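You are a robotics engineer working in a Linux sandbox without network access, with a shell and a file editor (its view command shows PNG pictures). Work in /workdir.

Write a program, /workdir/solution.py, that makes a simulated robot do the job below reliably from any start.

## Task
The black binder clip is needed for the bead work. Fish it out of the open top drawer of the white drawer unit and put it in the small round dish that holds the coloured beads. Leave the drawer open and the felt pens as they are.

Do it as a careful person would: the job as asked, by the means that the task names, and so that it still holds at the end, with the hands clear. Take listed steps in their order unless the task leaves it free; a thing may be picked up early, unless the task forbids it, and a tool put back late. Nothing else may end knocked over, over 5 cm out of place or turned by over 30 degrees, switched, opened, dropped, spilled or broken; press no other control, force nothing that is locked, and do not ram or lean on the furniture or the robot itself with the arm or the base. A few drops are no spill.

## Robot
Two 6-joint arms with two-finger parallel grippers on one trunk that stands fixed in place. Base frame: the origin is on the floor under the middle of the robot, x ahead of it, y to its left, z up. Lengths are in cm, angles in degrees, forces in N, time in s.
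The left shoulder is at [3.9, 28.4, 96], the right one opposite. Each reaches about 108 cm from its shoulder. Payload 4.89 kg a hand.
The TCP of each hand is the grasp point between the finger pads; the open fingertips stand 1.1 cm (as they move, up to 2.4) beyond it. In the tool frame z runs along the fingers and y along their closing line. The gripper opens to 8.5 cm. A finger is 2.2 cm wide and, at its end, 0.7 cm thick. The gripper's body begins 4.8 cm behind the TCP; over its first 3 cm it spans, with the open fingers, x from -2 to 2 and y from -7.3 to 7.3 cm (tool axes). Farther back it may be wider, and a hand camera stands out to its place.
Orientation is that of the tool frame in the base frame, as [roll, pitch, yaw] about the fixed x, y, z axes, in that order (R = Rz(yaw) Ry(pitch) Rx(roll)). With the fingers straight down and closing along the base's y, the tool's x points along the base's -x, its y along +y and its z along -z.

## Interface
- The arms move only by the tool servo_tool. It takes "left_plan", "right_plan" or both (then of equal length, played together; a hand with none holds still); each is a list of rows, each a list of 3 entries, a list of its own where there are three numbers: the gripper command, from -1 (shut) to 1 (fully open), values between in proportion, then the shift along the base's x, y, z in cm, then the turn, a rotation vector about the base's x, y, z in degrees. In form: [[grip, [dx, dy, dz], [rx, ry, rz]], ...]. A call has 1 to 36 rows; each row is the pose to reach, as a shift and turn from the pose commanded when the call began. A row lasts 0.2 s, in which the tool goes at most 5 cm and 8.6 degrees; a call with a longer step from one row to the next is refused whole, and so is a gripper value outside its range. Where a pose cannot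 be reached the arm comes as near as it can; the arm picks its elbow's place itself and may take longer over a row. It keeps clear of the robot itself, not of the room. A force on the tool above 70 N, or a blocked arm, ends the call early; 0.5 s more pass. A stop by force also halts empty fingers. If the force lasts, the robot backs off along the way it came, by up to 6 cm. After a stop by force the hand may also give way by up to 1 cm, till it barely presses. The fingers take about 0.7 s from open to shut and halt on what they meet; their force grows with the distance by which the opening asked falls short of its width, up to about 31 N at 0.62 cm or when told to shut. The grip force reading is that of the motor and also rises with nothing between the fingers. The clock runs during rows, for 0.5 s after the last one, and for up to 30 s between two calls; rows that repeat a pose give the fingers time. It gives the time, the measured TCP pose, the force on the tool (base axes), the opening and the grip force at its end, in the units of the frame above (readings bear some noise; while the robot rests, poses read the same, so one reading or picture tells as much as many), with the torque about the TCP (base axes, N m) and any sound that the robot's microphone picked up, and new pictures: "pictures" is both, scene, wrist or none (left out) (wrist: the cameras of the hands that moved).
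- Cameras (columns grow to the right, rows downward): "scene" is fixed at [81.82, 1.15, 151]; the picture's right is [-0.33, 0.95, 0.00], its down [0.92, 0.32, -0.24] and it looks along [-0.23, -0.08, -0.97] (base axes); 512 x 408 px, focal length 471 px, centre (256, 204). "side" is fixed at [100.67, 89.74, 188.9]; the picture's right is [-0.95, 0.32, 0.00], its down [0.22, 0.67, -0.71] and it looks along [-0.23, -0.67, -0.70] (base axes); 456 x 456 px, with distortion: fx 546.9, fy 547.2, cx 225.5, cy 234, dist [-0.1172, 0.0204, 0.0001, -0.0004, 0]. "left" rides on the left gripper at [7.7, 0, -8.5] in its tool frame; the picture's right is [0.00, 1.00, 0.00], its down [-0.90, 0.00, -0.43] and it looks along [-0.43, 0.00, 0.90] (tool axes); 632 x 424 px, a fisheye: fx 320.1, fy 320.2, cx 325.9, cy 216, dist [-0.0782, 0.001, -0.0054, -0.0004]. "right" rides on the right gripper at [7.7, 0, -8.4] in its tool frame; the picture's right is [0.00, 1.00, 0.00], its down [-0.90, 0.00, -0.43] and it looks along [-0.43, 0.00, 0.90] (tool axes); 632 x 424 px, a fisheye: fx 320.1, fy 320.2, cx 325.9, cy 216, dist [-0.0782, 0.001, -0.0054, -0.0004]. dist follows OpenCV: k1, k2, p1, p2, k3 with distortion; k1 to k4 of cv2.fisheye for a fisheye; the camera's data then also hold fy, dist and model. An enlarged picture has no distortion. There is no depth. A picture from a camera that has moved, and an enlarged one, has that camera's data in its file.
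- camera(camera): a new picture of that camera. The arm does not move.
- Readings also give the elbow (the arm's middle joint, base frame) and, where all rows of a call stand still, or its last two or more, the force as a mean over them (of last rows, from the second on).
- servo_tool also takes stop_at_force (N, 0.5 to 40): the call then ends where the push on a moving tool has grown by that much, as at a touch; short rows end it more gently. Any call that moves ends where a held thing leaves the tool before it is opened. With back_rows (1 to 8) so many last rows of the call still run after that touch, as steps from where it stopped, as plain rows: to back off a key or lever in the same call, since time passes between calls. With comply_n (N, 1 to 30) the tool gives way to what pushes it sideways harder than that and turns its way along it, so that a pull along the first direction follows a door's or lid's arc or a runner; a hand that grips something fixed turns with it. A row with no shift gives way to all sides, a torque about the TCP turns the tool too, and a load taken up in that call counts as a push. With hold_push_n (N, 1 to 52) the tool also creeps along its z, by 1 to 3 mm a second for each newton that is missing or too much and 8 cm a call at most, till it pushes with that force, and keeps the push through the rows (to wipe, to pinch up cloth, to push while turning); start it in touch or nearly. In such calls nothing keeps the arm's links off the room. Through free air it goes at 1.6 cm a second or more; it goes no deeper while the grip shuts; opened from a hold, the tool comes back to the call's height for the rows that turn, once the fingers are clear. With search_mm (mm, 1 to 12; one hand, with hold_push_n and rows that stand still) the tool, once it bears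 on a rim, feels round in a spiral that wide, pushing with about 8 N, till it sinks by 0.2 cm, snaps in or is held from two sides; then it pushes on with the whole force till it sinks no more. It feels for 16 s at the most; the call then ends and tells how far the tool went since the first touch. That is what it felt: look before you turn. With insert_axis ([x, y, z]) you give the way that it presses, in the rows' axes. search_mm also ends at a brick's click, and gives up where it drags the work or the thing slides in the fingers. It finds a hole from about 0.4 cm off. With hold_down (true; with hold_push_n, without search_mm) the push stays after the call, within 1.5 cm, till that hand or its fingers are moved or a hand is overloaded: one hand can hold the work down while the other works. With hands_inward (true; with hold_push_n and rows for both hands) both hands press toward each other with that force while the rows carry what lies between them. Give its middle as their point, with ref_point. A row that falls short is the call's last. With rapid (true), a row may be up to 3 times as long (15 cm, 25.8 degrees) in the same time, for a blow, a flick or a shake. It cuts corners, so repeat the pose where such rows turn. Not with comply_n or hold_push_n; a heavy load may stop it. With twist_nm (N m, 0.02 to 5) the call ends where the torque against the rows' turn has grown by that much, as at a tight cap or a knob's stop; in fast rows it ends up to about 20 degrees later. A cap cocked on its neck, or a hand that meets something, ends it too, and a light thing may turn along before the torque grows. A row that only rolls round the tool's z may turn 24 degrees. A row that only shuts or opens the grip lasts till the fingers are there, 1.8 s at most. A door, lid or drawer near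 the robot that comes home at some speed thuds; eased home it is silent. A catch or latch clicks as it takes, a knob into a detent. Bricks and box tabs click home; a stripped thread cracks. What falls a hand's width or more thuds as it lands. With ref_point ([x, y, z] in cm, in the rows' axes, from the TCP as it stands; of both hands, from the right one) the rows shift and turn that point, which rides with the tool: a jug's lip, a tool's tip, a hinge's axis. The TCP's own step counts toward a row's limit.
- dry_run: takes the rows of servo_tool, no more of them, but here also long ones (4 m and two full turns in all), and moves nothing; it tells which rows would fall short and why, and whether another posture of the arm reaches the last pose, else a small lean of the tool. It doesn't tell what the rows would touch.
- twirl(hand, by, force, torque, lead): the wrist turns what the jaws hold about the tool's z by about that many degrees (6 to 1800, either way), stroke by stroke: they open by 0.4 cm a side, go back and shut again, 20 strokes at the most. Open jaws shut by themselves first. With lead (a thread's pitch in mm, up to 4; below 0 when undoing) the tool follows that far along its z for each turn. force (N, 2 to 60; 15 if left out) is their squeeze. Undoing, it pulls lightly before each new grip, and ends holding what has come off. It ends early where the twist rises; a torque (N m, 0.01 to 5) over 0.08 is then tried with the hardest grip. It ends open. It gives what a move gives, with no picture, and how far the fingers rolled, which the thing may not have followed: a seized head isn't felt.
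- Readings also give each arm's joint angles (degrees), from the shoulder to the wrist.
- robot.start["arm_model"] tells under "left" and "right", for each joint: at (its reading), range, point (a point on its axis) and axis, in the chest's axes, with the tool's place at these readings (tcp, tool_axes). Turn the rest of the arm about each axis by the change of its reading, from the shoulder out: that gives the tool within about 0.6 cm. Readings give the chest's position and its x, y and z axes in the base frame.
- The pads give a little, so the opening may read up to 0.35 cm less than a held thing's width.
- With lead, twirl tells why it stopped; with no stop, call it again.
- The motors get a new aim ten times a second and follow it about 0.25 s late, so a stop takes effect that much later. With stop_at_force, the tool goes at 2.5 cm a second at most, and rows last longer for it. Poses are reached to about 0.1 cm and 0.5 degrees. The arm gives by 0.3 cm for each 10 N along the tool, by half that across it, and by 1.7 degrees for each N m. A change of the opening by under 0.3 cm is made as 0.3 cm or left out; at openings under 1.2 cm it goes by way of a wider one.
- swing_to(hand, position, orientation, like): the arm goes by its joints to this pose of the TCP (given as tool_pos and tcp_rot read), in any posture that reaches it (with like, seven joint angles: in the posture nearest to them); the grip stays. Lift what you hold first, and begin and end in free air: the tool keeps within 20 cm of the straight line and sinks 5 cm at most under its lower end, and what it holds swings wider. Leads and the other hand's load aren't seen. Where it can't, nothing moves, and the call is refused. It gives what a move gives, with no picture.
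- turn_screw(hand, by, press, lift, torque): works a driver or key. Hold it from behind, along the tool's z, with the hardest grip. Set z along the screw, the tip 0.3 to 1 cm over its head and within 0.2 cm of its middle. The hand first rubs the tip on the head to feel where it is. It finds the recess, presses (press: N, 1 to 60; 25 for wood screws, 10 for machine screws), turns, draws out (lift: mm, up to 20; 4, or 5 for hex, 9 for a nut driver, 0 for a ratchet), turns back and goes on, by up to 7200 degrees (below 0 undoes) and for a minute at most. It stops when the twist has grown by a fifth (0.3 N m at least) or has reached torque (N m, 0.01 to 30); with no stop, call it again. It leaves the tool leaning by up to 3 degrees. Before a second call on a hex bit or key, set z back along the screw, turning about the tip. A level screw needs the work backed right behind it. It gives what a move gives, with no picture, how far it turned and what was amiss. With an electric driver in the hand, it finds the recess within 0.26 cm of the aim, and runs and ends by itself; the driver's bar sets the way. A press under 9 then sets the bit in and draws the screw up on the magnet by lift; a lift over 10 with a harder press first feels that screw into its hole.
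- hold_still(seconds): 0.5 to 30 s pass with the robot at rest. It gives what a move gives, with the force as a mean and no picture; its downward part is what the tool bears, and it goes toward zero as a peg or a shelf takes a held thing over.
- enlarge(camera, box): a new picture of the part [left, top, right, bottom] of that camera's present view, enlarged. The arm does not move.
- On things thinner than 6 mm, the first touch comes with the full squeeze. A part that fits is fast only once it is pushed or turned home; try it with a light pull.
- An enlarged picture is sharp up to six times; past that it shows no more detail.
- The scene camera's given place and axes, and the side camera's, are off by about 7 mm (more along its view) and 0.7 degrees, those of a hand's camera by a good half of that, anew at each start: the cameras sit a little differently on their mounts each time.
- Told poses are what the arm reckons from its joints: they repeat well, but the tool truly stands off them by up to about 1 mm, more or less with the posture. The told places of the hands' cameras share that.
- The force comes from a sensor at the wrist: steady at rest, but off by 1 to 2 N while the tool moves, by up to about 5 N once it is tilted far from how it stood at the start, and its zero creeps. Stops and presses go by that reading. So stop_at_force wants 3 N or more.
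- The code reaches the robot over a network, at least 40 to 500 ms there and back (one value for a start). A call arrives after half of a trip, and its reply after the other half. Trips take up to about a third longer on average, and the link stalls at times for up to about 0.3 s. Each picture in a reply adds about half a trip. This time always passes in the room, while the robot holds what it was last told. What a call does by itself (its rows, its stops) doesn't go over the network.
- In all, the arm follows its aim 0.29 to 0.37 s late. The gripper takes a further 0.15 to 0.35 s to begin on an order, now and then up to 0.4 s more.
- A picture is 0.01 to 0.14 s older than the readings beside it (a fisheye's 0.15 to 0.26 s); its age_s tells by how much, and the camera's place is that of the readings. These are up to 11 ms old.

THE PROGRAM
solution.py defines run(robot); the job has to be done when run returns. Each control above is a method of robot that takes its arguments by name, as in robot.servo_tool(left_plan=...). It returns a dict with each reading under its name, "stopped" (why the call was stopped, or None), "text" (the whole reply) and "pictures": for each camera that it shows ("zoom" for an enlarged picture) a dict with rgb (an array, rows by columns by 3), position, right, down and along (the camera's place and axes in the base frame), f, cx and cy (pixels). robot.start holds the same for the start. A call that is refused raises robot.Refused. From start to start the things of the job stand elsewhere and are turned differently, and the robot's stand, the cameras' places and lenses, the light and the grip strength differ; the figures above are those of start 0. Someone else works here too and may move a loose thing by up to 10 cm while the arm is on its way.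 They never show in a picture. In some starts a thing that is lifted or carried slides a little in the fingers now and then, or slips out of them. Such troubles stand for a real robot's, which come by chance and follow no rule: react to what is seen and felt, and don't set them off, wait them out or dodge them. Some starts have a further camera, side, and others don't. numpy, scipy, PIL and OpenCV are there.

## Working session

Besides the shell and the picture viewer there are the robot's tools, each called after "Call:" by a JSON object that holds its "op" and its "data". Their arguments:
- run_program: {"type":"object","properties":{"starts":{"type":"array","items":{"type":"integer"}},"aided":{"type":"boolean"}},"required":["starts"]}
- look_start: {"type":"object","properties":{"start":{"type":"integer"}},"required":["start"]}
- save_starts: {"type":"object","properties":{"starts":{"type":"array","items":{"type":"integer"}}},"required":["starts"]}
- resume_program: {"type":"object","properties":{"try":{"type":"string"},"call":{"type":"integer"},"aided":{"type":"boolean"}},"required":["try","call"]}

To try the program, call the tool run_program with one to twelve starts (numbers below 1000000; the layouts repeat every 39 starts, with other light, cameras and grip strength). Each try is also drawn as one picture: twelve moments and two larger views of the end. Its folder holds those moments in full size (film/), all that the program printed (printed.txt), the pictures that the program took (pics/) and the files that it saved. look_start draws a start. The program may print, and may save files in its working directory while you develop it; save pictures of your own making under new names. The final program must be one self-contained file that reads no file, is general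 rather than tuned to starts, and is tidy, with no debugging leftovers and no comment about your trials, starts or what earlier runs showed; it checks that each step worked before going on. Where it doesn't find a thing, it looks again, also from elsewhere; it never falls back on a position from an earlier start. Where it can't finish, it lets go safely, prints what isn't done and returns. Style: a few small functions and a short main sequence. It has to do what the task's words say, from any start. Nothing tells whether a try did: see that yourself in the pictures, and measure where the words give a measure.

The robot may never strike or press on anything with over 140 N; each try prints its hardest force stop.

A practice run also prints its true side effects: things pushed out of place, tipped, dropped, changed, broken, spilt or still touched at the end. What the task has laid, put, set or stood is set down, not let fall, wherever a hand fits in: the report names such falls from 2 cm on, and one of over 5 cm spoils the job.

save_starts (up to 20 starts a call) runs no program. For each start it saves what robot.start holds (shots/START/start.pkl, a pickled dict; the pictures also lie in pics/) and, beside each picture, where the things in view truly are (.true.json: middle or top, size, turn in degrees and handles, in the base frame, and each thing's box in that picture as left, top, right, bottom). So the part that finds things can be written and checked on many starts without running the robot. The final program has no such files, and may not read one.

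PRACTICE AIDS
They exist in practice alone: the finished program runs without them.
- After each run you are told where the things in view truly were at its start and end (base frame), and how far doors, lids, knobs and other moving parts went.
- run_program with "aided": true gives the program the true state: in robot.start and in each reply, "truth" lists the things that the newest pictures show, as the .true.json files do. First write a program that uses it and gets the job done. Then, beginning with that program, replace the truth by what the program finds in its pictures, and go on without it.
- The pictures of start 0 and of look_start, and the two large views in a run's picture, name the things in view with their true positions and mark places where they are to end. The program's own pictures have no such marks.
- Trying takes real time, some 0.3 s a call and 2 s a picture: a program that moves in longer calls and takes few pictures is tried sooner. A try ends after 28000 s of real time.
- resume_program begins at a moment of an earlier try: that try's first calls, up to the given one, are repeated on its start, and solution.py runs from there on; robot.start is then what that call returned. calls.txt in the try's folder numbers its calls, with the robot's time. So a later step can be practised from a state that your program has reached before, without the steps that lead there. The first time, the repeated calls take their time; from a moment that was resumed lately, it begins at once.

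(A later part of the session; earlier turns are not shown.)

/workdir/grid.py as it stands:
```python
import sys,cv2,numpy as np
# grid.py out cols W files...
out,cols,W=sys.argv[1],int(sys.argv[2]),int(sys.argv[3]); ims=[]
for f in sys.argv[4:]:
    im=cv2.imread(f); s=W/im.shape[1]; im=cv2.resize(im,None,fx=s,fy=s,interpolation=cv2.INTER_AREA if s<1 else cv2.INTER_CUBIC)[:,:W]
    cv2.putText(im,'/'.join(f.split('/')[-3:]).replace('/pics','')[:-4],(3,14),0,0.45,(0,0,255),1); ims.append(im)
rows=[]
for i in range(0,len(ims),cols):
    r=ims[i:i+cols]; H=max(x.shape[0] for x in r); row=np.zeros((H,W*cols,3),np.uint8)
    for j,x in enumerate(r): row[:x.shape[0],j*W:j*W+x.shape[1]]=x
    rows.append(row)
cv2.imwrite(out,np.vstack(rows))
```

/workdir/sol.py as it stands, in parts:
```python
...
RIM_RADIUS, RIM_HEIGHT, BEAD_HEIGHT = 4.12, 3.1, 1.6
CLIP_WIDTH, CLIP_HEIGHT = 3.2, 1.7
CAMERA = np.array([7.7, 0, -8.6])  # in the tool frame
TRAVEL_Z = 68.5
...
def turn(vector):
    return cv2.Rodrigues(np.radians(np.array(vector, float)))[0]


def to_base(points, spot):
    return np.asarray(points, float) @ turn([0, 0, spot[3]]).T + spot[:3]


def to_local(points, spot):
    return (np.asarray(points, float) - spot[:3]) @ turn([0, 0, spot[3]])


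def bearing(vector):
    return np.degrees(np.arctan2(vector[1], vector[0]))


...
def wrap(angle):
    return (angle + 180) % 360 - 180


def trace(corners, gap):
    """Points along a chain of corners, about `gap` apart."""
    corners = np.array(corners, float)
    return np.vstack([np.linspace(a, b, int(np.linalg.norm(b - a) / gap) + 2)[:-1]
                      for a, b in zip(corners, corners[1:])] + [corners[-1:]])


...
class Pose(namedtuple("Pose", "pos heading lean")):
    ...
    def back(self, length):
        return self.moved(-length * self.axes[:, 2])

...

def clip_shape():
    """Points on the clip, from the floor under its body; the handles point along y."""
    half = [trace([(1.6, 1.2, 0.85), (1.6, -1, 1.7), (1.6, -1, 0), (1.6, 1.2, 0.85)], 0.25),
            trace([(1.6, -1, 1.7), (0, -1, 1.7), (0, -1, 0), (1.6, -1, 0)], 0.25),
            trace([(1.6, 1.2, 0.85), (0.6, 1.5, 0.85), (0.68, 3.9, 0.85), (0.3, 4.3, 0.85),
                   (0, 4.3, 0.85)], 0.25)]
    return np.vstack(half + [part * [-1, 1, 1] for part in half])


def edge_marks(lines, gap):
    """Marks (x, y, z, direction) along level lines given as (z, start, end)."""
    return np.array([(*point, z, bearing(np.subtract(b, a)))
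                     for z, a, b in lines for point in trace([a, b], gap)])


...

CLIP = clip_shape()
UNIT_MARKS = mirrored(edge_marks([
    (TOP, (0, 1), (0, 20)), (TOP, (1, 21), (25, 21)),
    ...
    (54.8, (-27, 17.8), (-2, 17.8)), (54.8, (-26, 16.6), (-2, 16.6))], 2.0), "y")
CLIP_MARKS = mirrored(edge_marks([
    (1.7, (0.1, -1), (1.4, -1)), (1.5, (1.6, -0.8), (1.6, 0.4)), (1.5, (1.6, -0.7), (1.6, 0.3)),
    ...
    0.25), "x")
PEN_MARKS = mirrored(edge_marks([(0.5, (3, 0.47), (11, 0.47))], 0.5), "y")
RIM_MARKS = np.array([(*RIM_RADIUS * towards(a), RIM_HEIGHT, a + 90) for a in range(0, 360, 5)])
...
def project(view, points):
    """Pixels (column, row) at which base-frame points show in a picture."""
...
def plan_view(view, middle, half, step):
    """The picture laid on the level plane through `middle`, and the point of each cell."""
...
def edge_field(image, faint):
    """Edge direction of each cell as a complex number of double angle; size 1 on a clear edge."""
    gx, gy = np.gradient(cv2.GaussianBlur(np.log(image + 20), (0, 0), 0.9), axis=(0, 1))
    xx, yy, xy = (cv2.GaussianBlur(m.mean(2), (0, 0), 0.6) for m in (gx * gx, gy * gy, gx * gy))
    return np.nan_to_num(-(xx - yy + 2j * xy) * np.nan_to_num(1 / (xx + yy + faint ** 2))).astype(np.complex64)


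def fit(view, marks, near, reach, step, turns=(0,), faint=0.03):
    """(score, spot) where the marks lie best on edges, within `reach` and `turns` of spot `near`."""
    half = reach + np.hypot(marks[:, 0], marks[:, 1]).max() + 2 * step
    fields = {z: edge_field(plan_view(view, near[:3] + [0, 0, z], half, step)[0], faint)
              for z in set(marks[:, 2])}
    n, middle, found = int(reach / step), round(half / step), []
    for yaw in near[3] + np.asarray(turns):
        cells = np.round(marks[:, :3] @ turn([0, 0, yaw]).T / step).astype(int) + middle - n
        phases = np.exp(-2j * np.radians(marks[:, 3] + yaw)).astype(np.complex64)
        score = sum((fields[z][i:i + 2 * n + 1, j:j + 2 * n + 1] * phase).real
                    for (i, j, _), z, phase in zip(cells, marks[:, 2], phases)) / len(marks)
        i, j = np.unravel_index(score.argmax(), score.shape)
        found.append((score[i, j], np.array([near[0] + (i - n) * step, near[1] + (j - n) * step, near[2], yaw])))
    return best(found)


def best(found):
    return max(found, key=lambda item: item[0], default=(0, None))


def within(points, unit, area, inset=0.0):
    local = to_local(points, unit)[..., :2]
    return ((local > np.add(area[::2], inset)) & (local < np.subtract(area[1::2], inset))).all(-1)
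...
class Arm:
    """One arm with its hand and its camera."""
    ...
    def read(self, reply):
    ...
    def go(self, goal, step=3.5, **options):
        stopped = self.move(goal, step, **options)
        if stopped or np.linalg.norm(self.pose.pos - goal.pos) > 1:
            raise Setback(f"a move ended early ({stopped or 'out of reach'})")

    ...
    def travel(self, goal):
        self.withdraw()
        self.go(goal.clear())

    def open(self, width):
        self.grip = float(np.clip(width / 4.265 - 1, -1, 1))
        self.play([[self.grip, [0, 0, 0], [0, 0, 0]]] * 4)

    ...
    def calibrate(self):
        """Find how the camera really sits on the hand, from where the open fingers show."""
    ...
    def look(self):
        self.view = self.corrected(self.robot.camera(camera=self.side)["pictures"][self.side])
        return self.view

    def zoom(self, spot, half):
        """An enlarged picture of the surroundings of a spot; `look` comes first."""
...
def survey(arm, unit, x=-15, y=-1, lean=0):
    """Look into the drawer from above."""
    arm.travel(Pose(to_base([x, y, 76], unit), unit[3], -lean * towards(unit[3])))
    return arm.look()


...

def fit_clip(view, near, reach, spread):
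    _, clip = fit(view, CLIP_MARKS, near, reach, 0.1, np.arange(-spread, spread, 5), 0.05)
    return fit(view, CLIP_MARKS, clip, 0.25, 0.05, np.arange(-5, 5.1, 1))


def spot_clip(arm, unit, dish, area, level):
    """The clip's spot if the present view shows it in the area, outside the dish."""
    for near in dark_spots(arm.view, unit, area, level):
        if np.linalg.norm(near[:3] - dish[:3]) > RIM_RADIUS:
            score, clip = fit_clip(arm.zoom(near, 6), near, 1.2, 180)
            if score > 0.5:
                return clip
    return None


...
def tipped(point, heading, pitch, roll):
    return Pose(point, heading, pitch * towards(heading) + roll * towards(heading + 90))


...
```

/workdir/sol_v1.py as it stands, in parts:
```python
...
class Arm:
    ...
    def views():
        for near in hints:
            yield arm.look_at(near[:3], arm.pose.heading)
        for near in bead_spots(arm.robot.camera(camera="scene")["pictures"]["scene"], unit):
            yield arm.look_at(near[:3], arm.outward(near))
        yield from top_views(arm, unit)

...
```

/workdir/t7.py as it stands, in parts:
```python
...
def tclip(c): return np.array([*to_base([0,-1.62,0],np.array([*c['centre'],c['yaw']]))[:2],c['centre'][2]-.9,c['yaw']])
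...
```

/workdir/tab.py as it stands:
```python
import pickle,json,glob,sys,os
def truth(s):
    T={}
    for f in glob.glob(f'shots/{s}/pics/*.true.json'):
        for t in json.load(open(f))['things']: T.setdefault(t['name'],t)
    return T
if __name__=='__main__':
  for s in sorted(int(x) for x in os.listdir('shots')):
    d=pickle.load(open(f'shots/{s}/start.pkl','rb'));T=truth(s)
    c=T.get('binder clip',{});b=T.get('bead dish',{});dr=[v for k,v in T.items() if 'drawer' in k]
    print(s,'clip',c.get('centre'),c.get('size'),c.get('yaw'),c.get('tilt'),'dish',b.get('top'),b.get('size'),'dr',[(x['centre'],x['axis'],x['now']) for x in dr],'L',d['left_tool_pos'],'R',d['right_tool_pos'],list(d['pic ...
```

```bash
cd /workdir && echo ==3; head -32 runs/007_start3/dbg.txt | cut -c1-200; echo ==14; sed -n 8,28p runs/007_start14/dbg.txt | cut -c1-200; echo == 12; sed -n 8,200p runs/007_start12/dbg.txt | grep -v spots | cut -c1-190
```

```text
==3
find_unit [55.05, -49.1, 0.0, -43.84] 1.8s
   mv t 5.8 [43.54, -39.45, 76.06] w 8.51 F [0.0, 0.0, -0.1] 
refine_unit [57.05, -49.6, 0.0, -44.84] 0.6s
bead_spots [[68.51, -84.55, 60.0, 0.0]] 0.0s
   mv t 15.3 [69.85, -85.47, 70.34] w 8.51 F [0.6, 0.5, 0.3] 
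bead_spots [[69.31, -84.35, 60.0, 0.0]] 0.0s
fit_rim 0.8299999833106995 [69.01, -84.55, 60.0, 0.0] 0.0s
   mv t 20.1 [45.76, -39.76, 75.99] w 8.51 F [0.6, -0.1, -0.1] 
dark_spots [[47.25, -56.78, 49.0, 0.0], [69.9, -40.28, 49.0, 0.0], [71.7, -42.68, 49.0, 0.0]] 0.0s
fit_clip 0.6000000238418579 [47.4, -57.38, 49.0, 83.0] | true [47.3, -58.33, 49.9] 82.0 0 0.1s
find_pens [[-20.0, 0.0, 92.0], [-17.0, 0.0, 90.0], [-14.0, 0.0, 91.0], [-11.0, 0.0, 90.0]] 0.1s
plan_grasp None 0.1s
plan_press [47.42, -57.1, 53.34] h 300 p -32.0 r -0.0 gap 1.29 0.7s
plan_drag [0.0, 7.5, 0.0] 0.7s
   mv t 25.3 [45.77, -39.75, 76.0] w 0.0 F [0.5, 0.1, 0.1] 
   mv t 27.8 [42.67, -48.9, 68.55] w 0.0 F [0.3, 0.0, -0.4] 
   mv t 29.8 [45.81, -54.39, 58.41] w 0.0 F [0.1, 0.2, -0.5] 
fit_clip 0.5400000214576721 [47.15, -58.43, 49.0, 76.0] | true [47.3, -58.33, 49.9] 82.0 0 0.1s
   mv t 32.8 [42.61, -48.82, 68.45] w 0.0 F [-0.1, 0.0, -0.8] 
   mv t 36.6 [69.81, -86.03, 70.45] w 0.0 F [-0.1, 0.6, 0.1] 
bead_spots [[69.31, -84.35, 60.0, 0.0]] 0.0s
fit_rim 0.7300000190734863 [68.81, -84.65, 60.0, 0.0] 0.0s
   mv t 41.4 [45.73, -39.74, 75.99] w 0.0 F [0.8, -0.2, -0.6] 
dark_spots [[55.65, -52.58, 49.0, 0.0], [58.35, -55.43, 49.0, 0.0], [60.3, -48.38, 49.0, 0.0]] 0.0s
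fit_clip 0.4399999976158142 [56.05, -52.88, 49.0, 131.0] | true [47.3, -58.33, 49.9] 82.0 0 0.2s
fit_clip 0.30000001192092896 [57.6, -54.53, 49.0, 134.0] | true [47.3, -58.33, 49.9] 82.0 0 0.2s
fit_clip 0.41999998688697815 [60.4, -48.43, 49.0, -38.0] | true [47.3, -58.33, 49.9] 82.0 0 0.1s
   mv t 44.8 [44.33, -46.83, 76.01] w 0.0 F [0.4, 0.9, -0.2] 
dark_spots [[70.65, -41.33, 49.0, 0.0], [54.3, -59.63, 49.0, 0.0], [58.65, -55.28, 49.0, 0.0]] 0.0s
fit_clip 0.23999999463558197 [70.0, -42.48, 49.0, 46.0] | true [47.3, -58.33, 49.9] 82.0 0 0.1s
fit_clip 0.5 [54.55, -59.83, 49.0, 129.0] | true [47.3, -58.33, 49.9] 82.0 0 0.1s
fit_clip 0.5199999809265137 [58.95, -55.48, 49.0, -38.0] | true [47.3, -58.33, 49.9] 82.0 0 0.2s
==14
   mv t 17.1 [65.29, 4.03, 76.0] w 8.51 F [0.3, 0.0, 0.4] 
dark_spots [[64.58, -10.15, 49.0, 0.0], [84.23, 20.3, 49.0, 0.0], [66.23, 6.35, 49.0, 0.0]] 0.0s
fit_clip 0.6899999976158142 [64.93, -9.5, 49.0, 74.0] | true [65.27, -9.59, 49.9] 76.0 0 0.1s
find_pens [[-20.0, 0.0, 90.0], [-17.0, 0.0, 90.0], [-14.0, 0.0, 88.0], [-11.0, 0.0, 88.0]] 0.1s
plan_grasp None 0.1s
plan_press [65.12, -9.21, 53.2] h 0 p 0.0 r 24.0 gap 0.67 0.7s
plan_drag [0.0, 6.0, 0.0] 0.7s
   mv t 22.2 [65.28, 4.04, 76.04] w 0.0 F [-0.1, 0.1, 0.4] 
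   mv t 24.0 [65.15, -2.35, 68.54] w 0.0 F [0.4, -0.3, 0.5] 
   mv t 26.0 [65.13, -6.85, 58.68] w 0.0 F [0.3, -0.2, 0.8] 
fit_clip 0.8100000023841858 [64.98, -9.6, 49.0, 73.0] | true [65.27, -9.59, 49.9] 76.0 0 0.1s
   mv t 28.0 [65.15, -7.65, 56.81] w 0.0 F [0.6, -0.3, 0.7] 
   mv t 32.1 [65.16, -9.4, 53.05] w 0.0 F [0.6, -0.4, 0.9] stopped in row 17 (right hand): the force on the tool changed by as much as was asked; the commanded pose now lies on the row's line, as far 
   mv t 35.7 [65.19, -3.41, 53.05] w 0.0 F [0.4, -1.1, 3.7] 
   mv t 37.3 [65.2, -2.53, 54.83] w 0.0 F [0.7, -0.7, 0.4] 
   mv t 39.9 [65.13, 3.61, 68.51] w 0.0 F [0.3, -0.7, 0.2] 
   mv t 41.7 [65.29, 4.0, 75.99] w 0.0 F [0.5, -0.5, 0.1] 
dark_spots [[82.43, 6.8, 49.0, 0.0], [82.58, 0.65, 49.0, 0.0], [85.43, 7.25, 49.0, 0.0]] 0.1s
fit_clip 0.3799999952316284 [82.83, 7.05, 49.0, 8.0] | true [65.27, -3.69, 49.9] 76.0 0 0.1s
fit_clip 0.3799999952316284 [82.83, 0.7, 49.0, 172.0] | true [65.27, -3.69, 49.9] 76.0 0 0.1s
fit_clip 0.3700000047683716 [84.88, 7.1, 49.0, -91.0] | true [65.27, -3.69, 49.9] 76.0 0 0.1s
== 12
   mv t 19.5 [65.36, 4.0, 76.04] w 8.51 F [0.1, -0.3, -0.4] 
fit_clip 0.7400000095367432 [73.74, 12.21, 49.0, -157.0] | true [73.74, 12.18, 49.9] -156.0 0 0.1s
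find_pens [[-20.0, 0.0, 91.0], [-17.0, 0.0, 89.0], [-14.0, 0.0, 89.0], [-11.0, 0.0, 91.0]] 0.1s
plan_grasp None 0.1s
plan_press [73.66, 12.4, 53.12] h 30 p 0.0 r 0.0 gap 2.07 1.1s
plan_drag [-1.5, -12.0, 0.0] 0.9s
   mv t 25.2 [65.38, 3.98, 76.03] w 0.0 F [-0.1, -0.4, -0.1] 
   mv t 27.3 [73.59, 12.43, 68.45] w 0.0 F [0.0, -0.8, 0.5] 
   mv t 29.2 [73.71, 12.35, 59.17] w 0.0 F [0.1, -0.2, 0.0] 
fit_clip 0.6600000262260437 [73.69, 12.16, 49.0, -156.0] | true [73.74, 12.18, 49.9] -156.0 0 0.1s
   mv t 31.8 [73.58, 12.42, 57.08] w 0.0 F [0.3, -0.5, 0.5] 
   mv t 35.9 [73.63, 12.35, 53.07] w 0.0 F [0.0, -0.4, 0.7] stopped in row 17 (right hand): the force on the tool changed by as much as was asked; the commanded pose now lies on the row's li
   mv t 41.4 [72.28, 1.78, 51.43] w 0.0 F [0.4, 1.6, 2.7] 
   mv t 43.1 [72.18, 0.36, 52.02] w 0.0 F [-0.2, 0.2, -0.3] 
   mv t 44.9 [72.19, 0.39, 54.02] w 0.0 F [0.4, -0.3, -0.1] 
   mv t 47.6 [72.16, 0.36, 68.51] w 0.0 F [0.2, -0.5, -0.7] 
   mv t 49.5 [65.35, 3.94, 75.98] w 0.0 F [-0.1, -0.7, -0.5] 
fit_clip 0.7400000095367432 [73.74, 12.21, 49.0, -157.0] | true [73.74, 12.18, 49.9] -156.0 0 0.1s
find_pens [[-19.0, 0.0, 92.0], [-17.0, 1.0, 91.0], [-13.0, 0.0, 92.0], [-11.0, 0.0, 89.0], [2.0, -1.0, 3.0]] 0.2s
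plan_grasp None 0.1s
plan_press [73.66, 12.4, 53.12] h 30 p 0.0 r 0.0 gap 2.04 1.3s
plan_drag [-1.5, -12.0, 0.0] 1.2s
   mv t 55.0 [65.37, 3.93, 75.97] w 0.0 F [-0.2, -0.6, -0.4] 
   mv t 57.2 [73.66, 12.43, 68.55] w 0.0 F [0.3, -0.5, -0.3] 
   mv t 59.1 [73.66, 12.4, 59.06] w 0.0 F [-0.1, -0.5, 0.3] 
fit_clip 0.6600000262260437 [73.69, 12.16, 49.0, -157.0] | true [73.74, 12.18, 49.9] -156.0 0 0.1s
   mv t 61.6 [73.65, 12.41, 57.11] w 0.0 F [0.3, -0.5, 0.6] 
   mv t 65.8 [73.65, 12.34, 53.08] w 0.0 F [0.4, 0.0, 0.3] stopped in row 17 (right hand): the force on the tool changed by as much as was asked; the commanded pose now lies on the row's lin
   mv t 71.3 [72.32, 1.88, 51.43] w 0.0 F [0.2, 1.8, 2.7] 
   mv t 73.0 [72.18, 0.28, 51.91] w 0.0 F [-0.2, -0.6, -0.2] 
   mv t 74.7 [72.16, 0.25, 53.93] w 0.0 F [0.2, -0.2, -0.1] 
   mv t 77.4 [72.17, 0.35, 68.49] w 0.0 F [-0.1, -0.3, 0.1] 
   mv t 79.5 [65.37, 4.01, 76.01] w 0.0 F [0.1, -0.8, -0.1] 
fit_clip 0.7400000095367432 [73.74, 12.21, 49.0, -157.0] | true [73.74, 12.18, 49.9] -156.0 0 0.1s
find_pens [[-20.0, 0.0, 89.0], [-17.0, 0.0, 91.0], [-14.0, 0.0, 91.0], [-11.0, 1.0, 91.0], [2.0, -1.0, 4.0]] 0.1s
plan_grasp None 0.2s
plan_press [73.66, 12.4, 53.12] h 30 p 0.0 r 0.0 gap 2.07 1.2s
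plan_drag [0.0, 1.5, 0.0] 1.1s
   mv t 84.9 [65.39, 3.99, 76.0] w 0.0 F [0.0, -0.8, -0.2] 
   mv t 87.0 [73.61, 12.38, 68.49] w 0.0 F [0.2, -0.2, -0.4] 
   mv t 88.9 [73.69, 12.38, 59.06] w 0.0 F [0.2, -0.4, 0.0] 
fit_clip 0.6600000262260437 [73.74, 12.16, 49.0, -157.0] | true [73.74, 12.18, 49.9] -156.0 0 0.1s
   mv t 91.4 [73.66, 12.34, 57.17] w 0.0 F [0.2, -0.3, 0.2] 
   mv t 95.5 [73.71, 12.33, 53.05] w 0.0 F [0.5, -0.1, 1.2] stopped in row 16 (right hand): the force on the tool changed by as much as was asked; the commanded pose now lies on the row's li
   mv t 97.4 [73.6, 13.88, 53.06] w 0.0 F [-1.3, -1.1, 2.9] 
   mv t 99.1 [73.67, 13.88, 54.97] w 0.0 F [-0.4, 0.0, -0.1] 
   mv t 101.6 [73.7, 13.88, 68.42] w 0.0 F [0.0, -0.6, -0.5] 
   mv t 104.3 [89.28, -6.52, 70.49] w 0.0 F [-0.3, -0.3, -0.3] 
fit_rim 0.7099999785423279 [87.79, -7.37, 60.0, 0.0] 0.0s
   mv t 108.0 [65.43, 3.95, 75.99] w 0.0 F [0.1, -0.3, -0.4] 
fit_clip 0.7300000190734863 [74.09, 12.76, 49.0, -157.0] | true [74.12, 12.77, 49.9] -155.0 0 0.1s
find_pens [[-20.0, 1.0, 91.0], [-17.0, 0.0, 89.0], [-14.0, 0.0, 90.0], [-11.0, 0.0, 91.0], [3.0, -1.0, 4.0]] 0.1s
plan_grasp [73.8, 13.05, 52.02] h -247.0 p 10.0 r 4.0 gap 0.62 0.2s
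   mv t 111.7 [65.45, 3.93, 75.99] w 4.35 F [-0.3, -0.3, 0.1] 
   mv t 116.2 [71.54, 15.25, 68.48] w 4.35 F [-0.4, -0.8, -0.3] 
   mv t 118.4 [73.05, 13.89, 57.88] w 4.35 F [-0.1, -1.3, 0.2] 
fit_clip 0.7799999713897705 [73.89, 12.61, 49.0, -155.0] | true [74.12, 12.77, 49.9] -155.0 0 0.1s
   mv t 120.9 [73.05, 13.35, 55.98] w 4.35 F [-0.5, -0.5, -0.2] 
   mv t 123.8 [73.59, 12.94, 52.02] w 4.35 F [-0.3, -0.4, -0.2] 
   mv t 126.6 [73.64, 12.98, 52.11] w 3.23 F [-1.3, -1.3, 3.5] 
   mv t 129.5 [71.44, 15.13, 68.4] w 3.23 F [0.2, -0.7, -0.4] 
plan_release [87.2, -6.28, 64.84] 112.95 [-7.52, 7.36] 0.3s
   mv t 131.5 [80.04, 3.3, 68.48] w 0.0 F [0.0, -1.2, 0.2] stopped in row 5 (right hand): the held thing left the tool; the commanded pose is now the measured one heard: thud stopped in row 
   mv t 133.4 [87.15, -5.86, 70.43] w 0.0 F [-0.5, -0.1, 0.0] 
fit_rim 0.75 [87.74, -7.47, 60.0, 0.0] 0.0s
clip_cover 1 0.0s
```

```bash
cd /workdir && tail -12 runs/007_start12/calls.txt; ls runs/007_start3/pics | grep png | head -20 | tr '\n' ' '; cat > solution.py <<'E'
E
cat sol.py > solution.py; cat >> solution.py <<'E'

def run(robot):
    import pickle
    st=pickle.load(open('/workdir/shots/12/start.pkl','rb'))
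    robot.start.update({k:st[k] for k in ('arm_model','chest position') if k not in robot.start})
    arm=Arm(robot,'right'); unit=np.array([80.3,5,0,0]); c=np.array([76.3,4.4,49,0]); V=[]
    arm.open(8.53); survey(arm,unit); arm.calibrate()
    def snap(h):
        arm.look(); V.append((arm.view,arm.zoom(c+[0,0,1,0],h),arm.pose))
    snap(5)
    for h,p,r,b in ((0,-10,0,10),(0,-50,0,14),(-90,0,-30,14),(-45,-30,0,14)):
        pose=tipped(c[:3]+[0,0,3],h,p,r).back(b); arm.travel(pose); arm.go(pose); snap(4)
    pickle.dump([(a,b,tuple(p)) for a,b,p in V],open('stand.pkl','wb'))
E
```

```text
60 118.4 s servo_tool
61 118.7 s camera
62 119.2 s enlarge
63 120.9 s servo_tool
64 123.8 s servo_tool
65 126.6 s servo_tool
66 129.5 s servo_tool
67 131.5 s servo_tool
68 133.4 s servo_tool
69 133.7 s camera
70 134.2 s enlarge
71 134.7 s enlarge
000_left.png 000_right.png 000_scene.png 000_side.png 001_scene.png 005_right.png 006_right.png 007_right.png 008_scene.png 010_right.png 011_zoom.png 014_right.png 015_zoom.png 020_right.png 021_zoom.png 026_right.png 027_zoom.png 029_right.png 030_zoom.png 032_zoom.png 
```

Call:
{"op": "resume_program", "data": {"try": "007_start12", "call": 68, "aided": true}}

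```text
start 12: the program ran to its end; ended at 173 s after 25 calls; force stops 0; side effects: none; picture: runs/008_start12/film.png
truly, at the start (base frame, cm): binder clip middle [74.4, 10.7, 49.9], turned -156.0 degrees; bead dish top [87.9, -7.4, 60.4], turned -65.0 degrees; eraser middle [90.0, 44.0, 75.6], turned -60.0 degrees; planner cover middle [95.0, 58.4, 76.6], turned to -0.0 degrees (shut 0.0, open 178.0); sticky notes middle [101.0, 43.0, 75.5], turned -82.0 degrees; disc-bound planner middle [95.0, 59.3, 76.0], turned -90.0 degrees; scrap of backing paper middle [76.0, 72.0, 75.1], its own corners [[74.4, 74.5, 75.2], [73.1, 72.7, 75.2], [77.6, 69.5, 75.3], [78.9, 71.3, 75.3]], 100% lying open; scrap of backing paper middle [73.5, 76.5, 75.1], its own corners [[71.5, 78.1, 75.2], [72.4, 74.2, 75.2], [75.5, 74.9, 75.1], [74.7, 78.8, 75.1]], 100% lying open
truly, at the end (base frame, cm): binder clip middle [76.3, 4.4, 51.6], turned -91.0 degrees; bead dish top [87.9, -7.4, 60.4], turned -65.0 degrees; top drawer unit drawer middle [70.8, 5.0, 50.3], slid to 30.0 (shut 0.0, open 45.5); brown felt pen middle [69.8, 10.3, 49.5], turned -168.0 degrees; brown felt pen cap middle [69.9, 5.5, 49.5], turned -170.0 degrees; teal felt pen middle [66.8, 10.3, 49.5], turned -168.0 degrees; teal felt pen cap middle [66.9, 5.5, 49.5], turned -170.0 degrees; purple felt pen middle [63.8, 10.3, 49.5], turned -168.0 degrees; purple felt pen cap middle [63.9, 5.5, 49.5], turned -170.0 degrees; orange felt pen middle [60.8, 10.3, 49.5], turned -168.0 degrees; orange felt pen cap middle [60.9, 5.5, 49.5], turned -170.0 degrees; pink felt pen middle [57.8, 10.3, 49.5], turned -168.0 degrees; pink felt pen cap middle [57.9, 5.5, 49.5], turned -170.0 degrees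; wooden bead middle [86.5, -6.7, 61.0], turned -65.0 degrees; wooden bead middle [88.2, -5.9, 61.0], turned -65.0 degrees; bead dish middle [87.9, -7.4, 61.6], turned -65.0 degrees
truly, parts that move: planner cover turns from 0 (shut) to 178 (open) degrees: -0 at the start, -0 to -0 on the way, -0 at the end; top drawer unit drawer slides from 0 (shut) to 455 (open) mm: 300 at the start, 300 to 300 on the way, 300 at the end; cover of the winter sticker book turns from 0 (shut) to 183 (open) degrees: -0 at the start, -0 to -0 on the way, -0 at the end
```

```bash
cd /workdir && rm -f m.png; python3 grid.py m.png 4 470 runs/008_start12/pics/*zoom.png runs/007_start3/pics/014_right.png runs/007_start3/pics/015_zoom.png runs/007_start3/pics/021_zoom.png; grep -A12 '"binder clip"' shots/0/pics/*scene.true.json | head -30
```

```text
{"time_s": 0.0, "things": [{"name": "binder clip", "centre": [65.2, -8.3, 49.9], "size": [3.2, 5.3, 1.7], "yaw": 129.0, "tilt": 0, "foot_top_z": [49.0, 50.7], "box": [233, 229, 250, 254]}, {"name": "bead dish", "top": [90.9, -9.4, 60.4], "size": [4.4, 4.4], "yaw": -84.0}, {"name": "eraser", "centre": [90.0, 44.0, 75.6], "size": [6.2, 2.2, 1.2], "yaw": -60.0, "tilt": 0, "foot_top_z": [75.0, 76.2]}, {"name": "purple felt pen", "centre": [63.8, 10.3, 49.5], "size": [0.9, 0.9, 13.4], "yaw": -168.0, "tilt": 90, "foot_top_z": [49.0, 50.0], "box": [312, 256, 352, 272]}, {"name": "orange felt pen", "centre": [60.8, 10.3, 49.5], "size": [0.9, 0.9, 13.4], "yaw": -168.0, "tilt": 90, "foot_top_z": [49.0, 50.0], "box": [316, 243, 356, 259]}, {"name": "teal felt pen", "centre": [66.8, 10.3, 49.5], "size": [0.9, 0.9, 13.4], "yaw": -168.0, "tilt": 90, "foot_top_z": [49.0, 50.0], "box": [308, 269, 349, 285]}, {"name": "pink felt pen", "centre": [57.8, 10.3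, 49.5], "size": [0.9, 0.9, 13.4], "yaw": -168.0, "tilt": 90, "foot_top_z": [49.0, 50.0], "box": [320, 230, 360, 246]}, {"name": "brown felt pen", "centre": [69.8, 10.3, 49.5], "size": [0.9, 0.9, 13.4], "yaw": -168.0, "tilt": 90, "foot_top_z": [49.0, 50.0], "box": [304, 282, 345, 299]}, {"name": "top drawer unit drawer", "centre": [70.8, 5.0, 50.3], "handles": [[46.7, 5.0, 51.6]], "moves": "slides", "axis": [-1.0, 0.0, 0.0], "now": 30.0, "shut_open": [0.0, 45.5], "box": [192, 158, 418, 358]}, {"name": "purple felt pen cap", "centre": [63.9, 5.5, 49.5], "size": [1.0, 1.2, 5.0], "yaw": -170.0, "tilt": 90, "foot_top_z": [49.0, 50.0], "box": [290, 249, 313, 260]}, {"name": "orange felt pen cap", "centre": [60.9, 5.5, 49.5], "size": [1.0, 1.2, 5.0], "yaw": -170.0, "tilt": 90, "foot_top_z": [49.0, 50.0], "box": [294, 236, 317, 247]}, {"name": "teal felt pen cap", "centre": [66.9, 5.5, 49.5], "size": [1.0, 1.2, 5.0], "yaw": -170.0, "tilt": 90, "foot_top_z": [49.0, 50.0], "box": [286, 262, 309, 273]}, {"name": "pink felt pen cap", "centre": [57.9, 5.5, 49.5], "size": [1.0, 1.2, 5.0], "yaw": -170.0, "tilt": 90, "foot_top_z": [49.0, 50.0], "box": [298, 223, 321, 234]}]}
```

View /workdir/m.png

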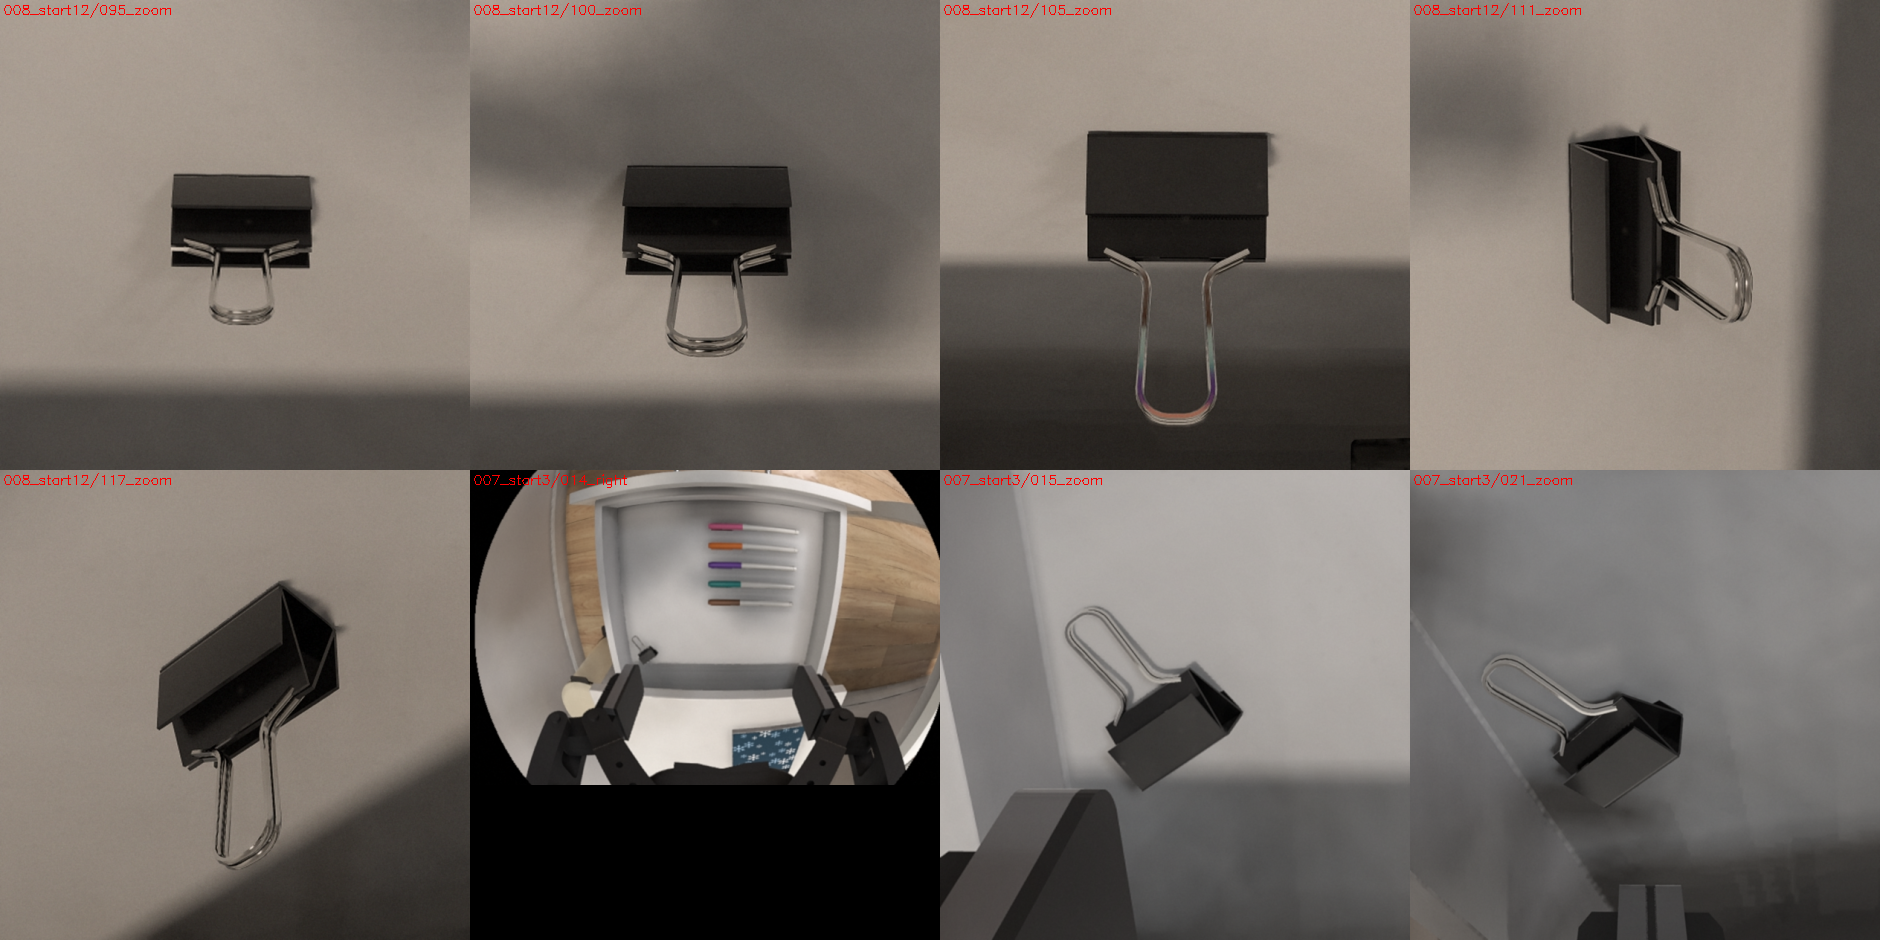

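```bash
cd /workdir && python3 - <<'E'
s=open('sol.py').read()
# shapes
a=s.index("def clip_shape("); b=s.index("def edge_marks(")
s=s[:a]+'''class Clip(namedtuple("Clip", "spot rest")):
    """The clip at a spot, in one of its RESTS."""

    def placed(self, points):
        """Points of the clip's own frame in the base frame."""
        tilt, height = RESTS[self.rest]
        return to_base(np.asarray(points, float) @ turn(tilt).T + [0, 0, height], self.spot)

    def marks(self, eye):
        """Marks along the outline of the body and along the handles, as they show from `eye`."""
        def flat(points):
            rays = self.placed(points) - eye
            return to_local(eye + rays * (self.spot[2] + 1 - eye[2]) / rays[:, 2:], self.spot)[:, :2]

        outline = cv2.convexHull(np.float32(flat(BODY)))[:, 0]
        chains = np.vstack([outline, outline[:1]]), flat(HANDLES)
        return edge_marks([(1, a, b) for chain in chains for a, b in zip(chain, chain[1:])], 0.25)


'''+s[b:]
s=s.replace('''    return np.array([(*point, z, bearing(np.subtract(b, a)))
                     for z, a, b in lines for point in trace([a, b], gap)])''','''    marks = []
    for z, a, b in lines:
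        count = max(1, round(np.linalg.norm(np.subtract(b, a)) / gap))
        points = a + np.outer((np.arange(count) + 0.5) / count, np.subtract(b, a))
        marks.append(np.c_[points, np.tile([z, bearing(np.subtract(b, a))], (count, 1))])
    return np.vstack(marks)''')
s=s.replace("CLIP = clip_shape()\n","")
a=s.index("CLIP_MARKS = "); b=s.index("PEN_MARKS = ")
s=s[:a]+s[b:]
s=s.replace("CLIP_WIDTH, CLIP_HEIGHT = 3.2, 1.7\n",'''
# The clip, from the middle of its body; x runs across its width, y along its handles.
CLIP_WIDTH, CLIP_HEIGHT = 3.2, 1.7
BODY = np.array([(x, y, z) for x in (-1.6, 1.6) for z in (-0.85, 0.85) for y in (-1, 0.55)]
                + [(-1.6, 1.22, 0), (1.6, 1.22, 0)])
HANDLES = np.array([(0.53, 1.6, 0), (0.65, 3.8, 0), (0.3, 4.2, 0), (-0.3, 4.2, 0), (-0.65, 3.8, 0), (-0.53, 1.6, 0)])
RESTS = {"flat": ([0, 0, 0], 0.85), "on its back": ([90, 0, 0], 1.0), "on its end": ([0, 90, 0], 1.6)}

''')
a=s.index("def fit(view"); b=s.index("def best(")
s=s[:a]+'''def fit(view, marks, near, reach, step, turns=(0,), faint=0.03):
    """(score, spot) where the marks lie best on edges, within `reach` and `turns` of spot `near`.

    Marks that depend on the thing's spot are given as a function of it.
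    """
    spots = [near + [0, 0, 0, angle] for angle in turns]
    sets = [marks(spot) if callable(marks) else marks for spot in spots]
    half = reach + max(np.hypot(*one[:, :2].T).max() for one in sets) + 2 * step
    fields = {z: edge_field(plan_view(view, near[:3] + [0, 0, z], half, step)[0], faint)
              for z in set(sets[0][:, 2])}
    n, middle, found = int(reach / step), round(half / step), []
    for spot, one in zip(spots, sets):
        cells = np.round(one[:, :3] @ turn([0, 0, spot[3]]).T / step).astype(int) + middle - n
        phases = np.exp(-2j * np.radians(one[:, 3] + spot[3])).astype(np.complex64)
        score = sum((fields[z][i:i + 2 * n + 1, j:j + 2 * n + 1] * phase).real
                    for (i, j, _), z, phase in zip(cells, one[:, 2], phases)) / len(one)
        i, j = np.unravel_index(score.argmax(), score.shape)
        found.append((score[i, j], spot + [(i - n) * step, (j - n) * step, 0, 0]))
    return best(found)


'''+s[b:]
a=s.index("def fit_clip("); b=s.index("def spot_clip(")
s=s[:a]+'''def fit_clip(view, near, reach, spread):
    """(score, clip) of the best fit within `reach` and `spread` degrees of the clip `near`."""
    def marks(spot):
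        return Clip(spot, near.rest).marks(view["position"])

    _, spot = fit(view, marks, near.spot, reach, 0.1, np.arange(-spread, spread, 5), 0.05)
    score, spot = fit(view, marks, spot, 0.3, 0.05, np.arange(-5, 5.1, 1))
    return score, Clip(spot, near.rest)


'''+s[b:]
open('sol.py','w').write(s)
E
cat > t9.py <<'E'
import pickle,glob,sys,time,numpy as np,cv2
from sol import *
from t7 import tclip
def draw(view,clip,col=(0,0,255),im=None):
    im=np.nan_to_num(view['rgb']).astype(np.uint8)[...,::-1].copy() if im is None else im
    for p in project(view,to_base(clip.marks(view['position'])[:,:3],clip.spot)): cv2.circle(im,tuple(int(x) for x in p),2,col,-1)
    return im
if __name__=='__main__':
  V=[]
  for f in sorted(glob.glob('runs/00[57]*/views.pkl')):
    for n,v,a,r,T in pickle.load(open(f,'rb')):
        if n=='fit_clip':
            t=tclip(T['binder clip'])
            if np.linalg.norm(a[0][:2]-t[:2])<2 and not any(np.allclose(v['position'],w[1]['position'],atol=.3) for w in V): V.append((f[5:16],v,a[0],t))
  for v,z,p in pickle.load(open('stand.pkl','rb')) if False else pickle.load(open('runs/008_start12/stand.pkl','rb')): V.append(('stand',z,np.array([76.3,4.4,49,0]),np.array([76.3,4.4,49,-91])))
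  ims=[]
  for f,v,near,t in V:
    t0=time.time(); R=[fit_clip(v,Clip(near*[1,1,1,0],r),1.5,180) for r in RESTS]; sc,c=best(R)
    e=c.spot-t
    print(f,[round(float(x[0]),2) for x in R],c.rest,'err',e[:2].round(2),'local',to_local(c.spot[:3],t)[:2].round(2),'yaw',round(wrap(e[3])),'dist %.0f'%np.linalg.norm(v['position']-t[:3]),'%.1fs'%(time.time()-t0))
    im=draw(v,c); ims.append(cv2.resize(im,(310,310)))
  while len(ims)%6: ims.append(0*ims[0])
  cv2.imwrite('m.png',np.vstack([np.hstack(ims[i:i+6]) for i in range(0,len(ims),6)]))
E
rm m.png; python3 t9.py
```

```text
005_start0/ [0.64, 0.51, 0.42] flat err [-0.31 -0.13] local [0.09 0.32] yaw 0 dist 38 0.3s
005_start0/ [0.76, 0.73, 0.48] flat err [-0.26 -0.13] local [0.06 0.28] yaw 1 dist 20 0.3s
005_start0/ [0.84, 0.56, 0.45] flat err [-0.29 -0.19] local [0.03 0.35] yaw 0 dist 19 0.3s
005_start14 [0.6, 0.56, 0.26] flat err [-0.29  0.14] local [0.07 0.32] yaw -1 dist 39 0.3s
005_start14 [0.6, 0.66, 0.45] on its back err [-0.44  0.04] local [-0.07  0.44] yaw 179 dist 19 0.3s
005_start14 [0.78, 0.55, 0.43] flat err [-0.19  0.08] local [0.08 0.19] yaw 1 dist 19 0.3s
007_start12 [0.71, 0.41, 0.46] flat err [-0.05  0.03] local [ 0.03 -0.05] yaw -1 dist 40 0.3s
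007_start12 [0.63, 0.38, 0.49] flat err [ 0.   -0.02] local [0.01 0.02] yaw -1 dist 21 0.2s
007_start12 [0.69, 0.64, 0.42] flat err [-0.22 -0.16] local [0.27 0.05] yaw 0 dist 20 0.2s
007_start14 [0.77, 0.51, 0.27] flat err [-0.24  0.04] local [-0.02  0.24] yaw -1 dist 20 0.2s
007_start14 [0.63, 0.75, 0.48] on its back err [-0.29  0.09] local [0.02 0.31] yaw 179 dist 35 0.2s
007_start14 [0.83, 0.55, 0.42] flat err [-0.24  0.09] local [0.03 0.26] yaw -1 dist 19 0.2s
007_start3/ [0.64, 0.45, 0.41] flat err [0.04 0.34] local [0.35 0.01] yaw -1 dist 44 0.3s
007_start3/ [0.52, 0.25, 0.23] flat err [-0.11  0.04] local [0.03 0.11] yaw -7 dist 20 0.3s
stand [0.54, 0.71, 0.26] on its back err [0.35 0.1 ] local [-0.11  0.35] yaw -179 dist 41 0.4s
stand [0.61, 0.84, 0.27] on its back err [0.3 0. ] local [-0.01  0.3 ] yaw -179 dist 23 0.4s
stand [0.55, 0.81, 0.21] on its back err [0.55 0.05] local [-0.06  0.55] yaw -180 dist 26 0.6s
stand [0.49, 0.75, 0.34] on its back err [ 0.3  -0.25] local [0.24 0.3 ] yaw 179 dist 27 0.4s
stand [0.48, 0.77, 0.46] on its back err [ 0.35 -0.2 ] local [0.19 0.35] yaw 179 dist 26 0.4s
```

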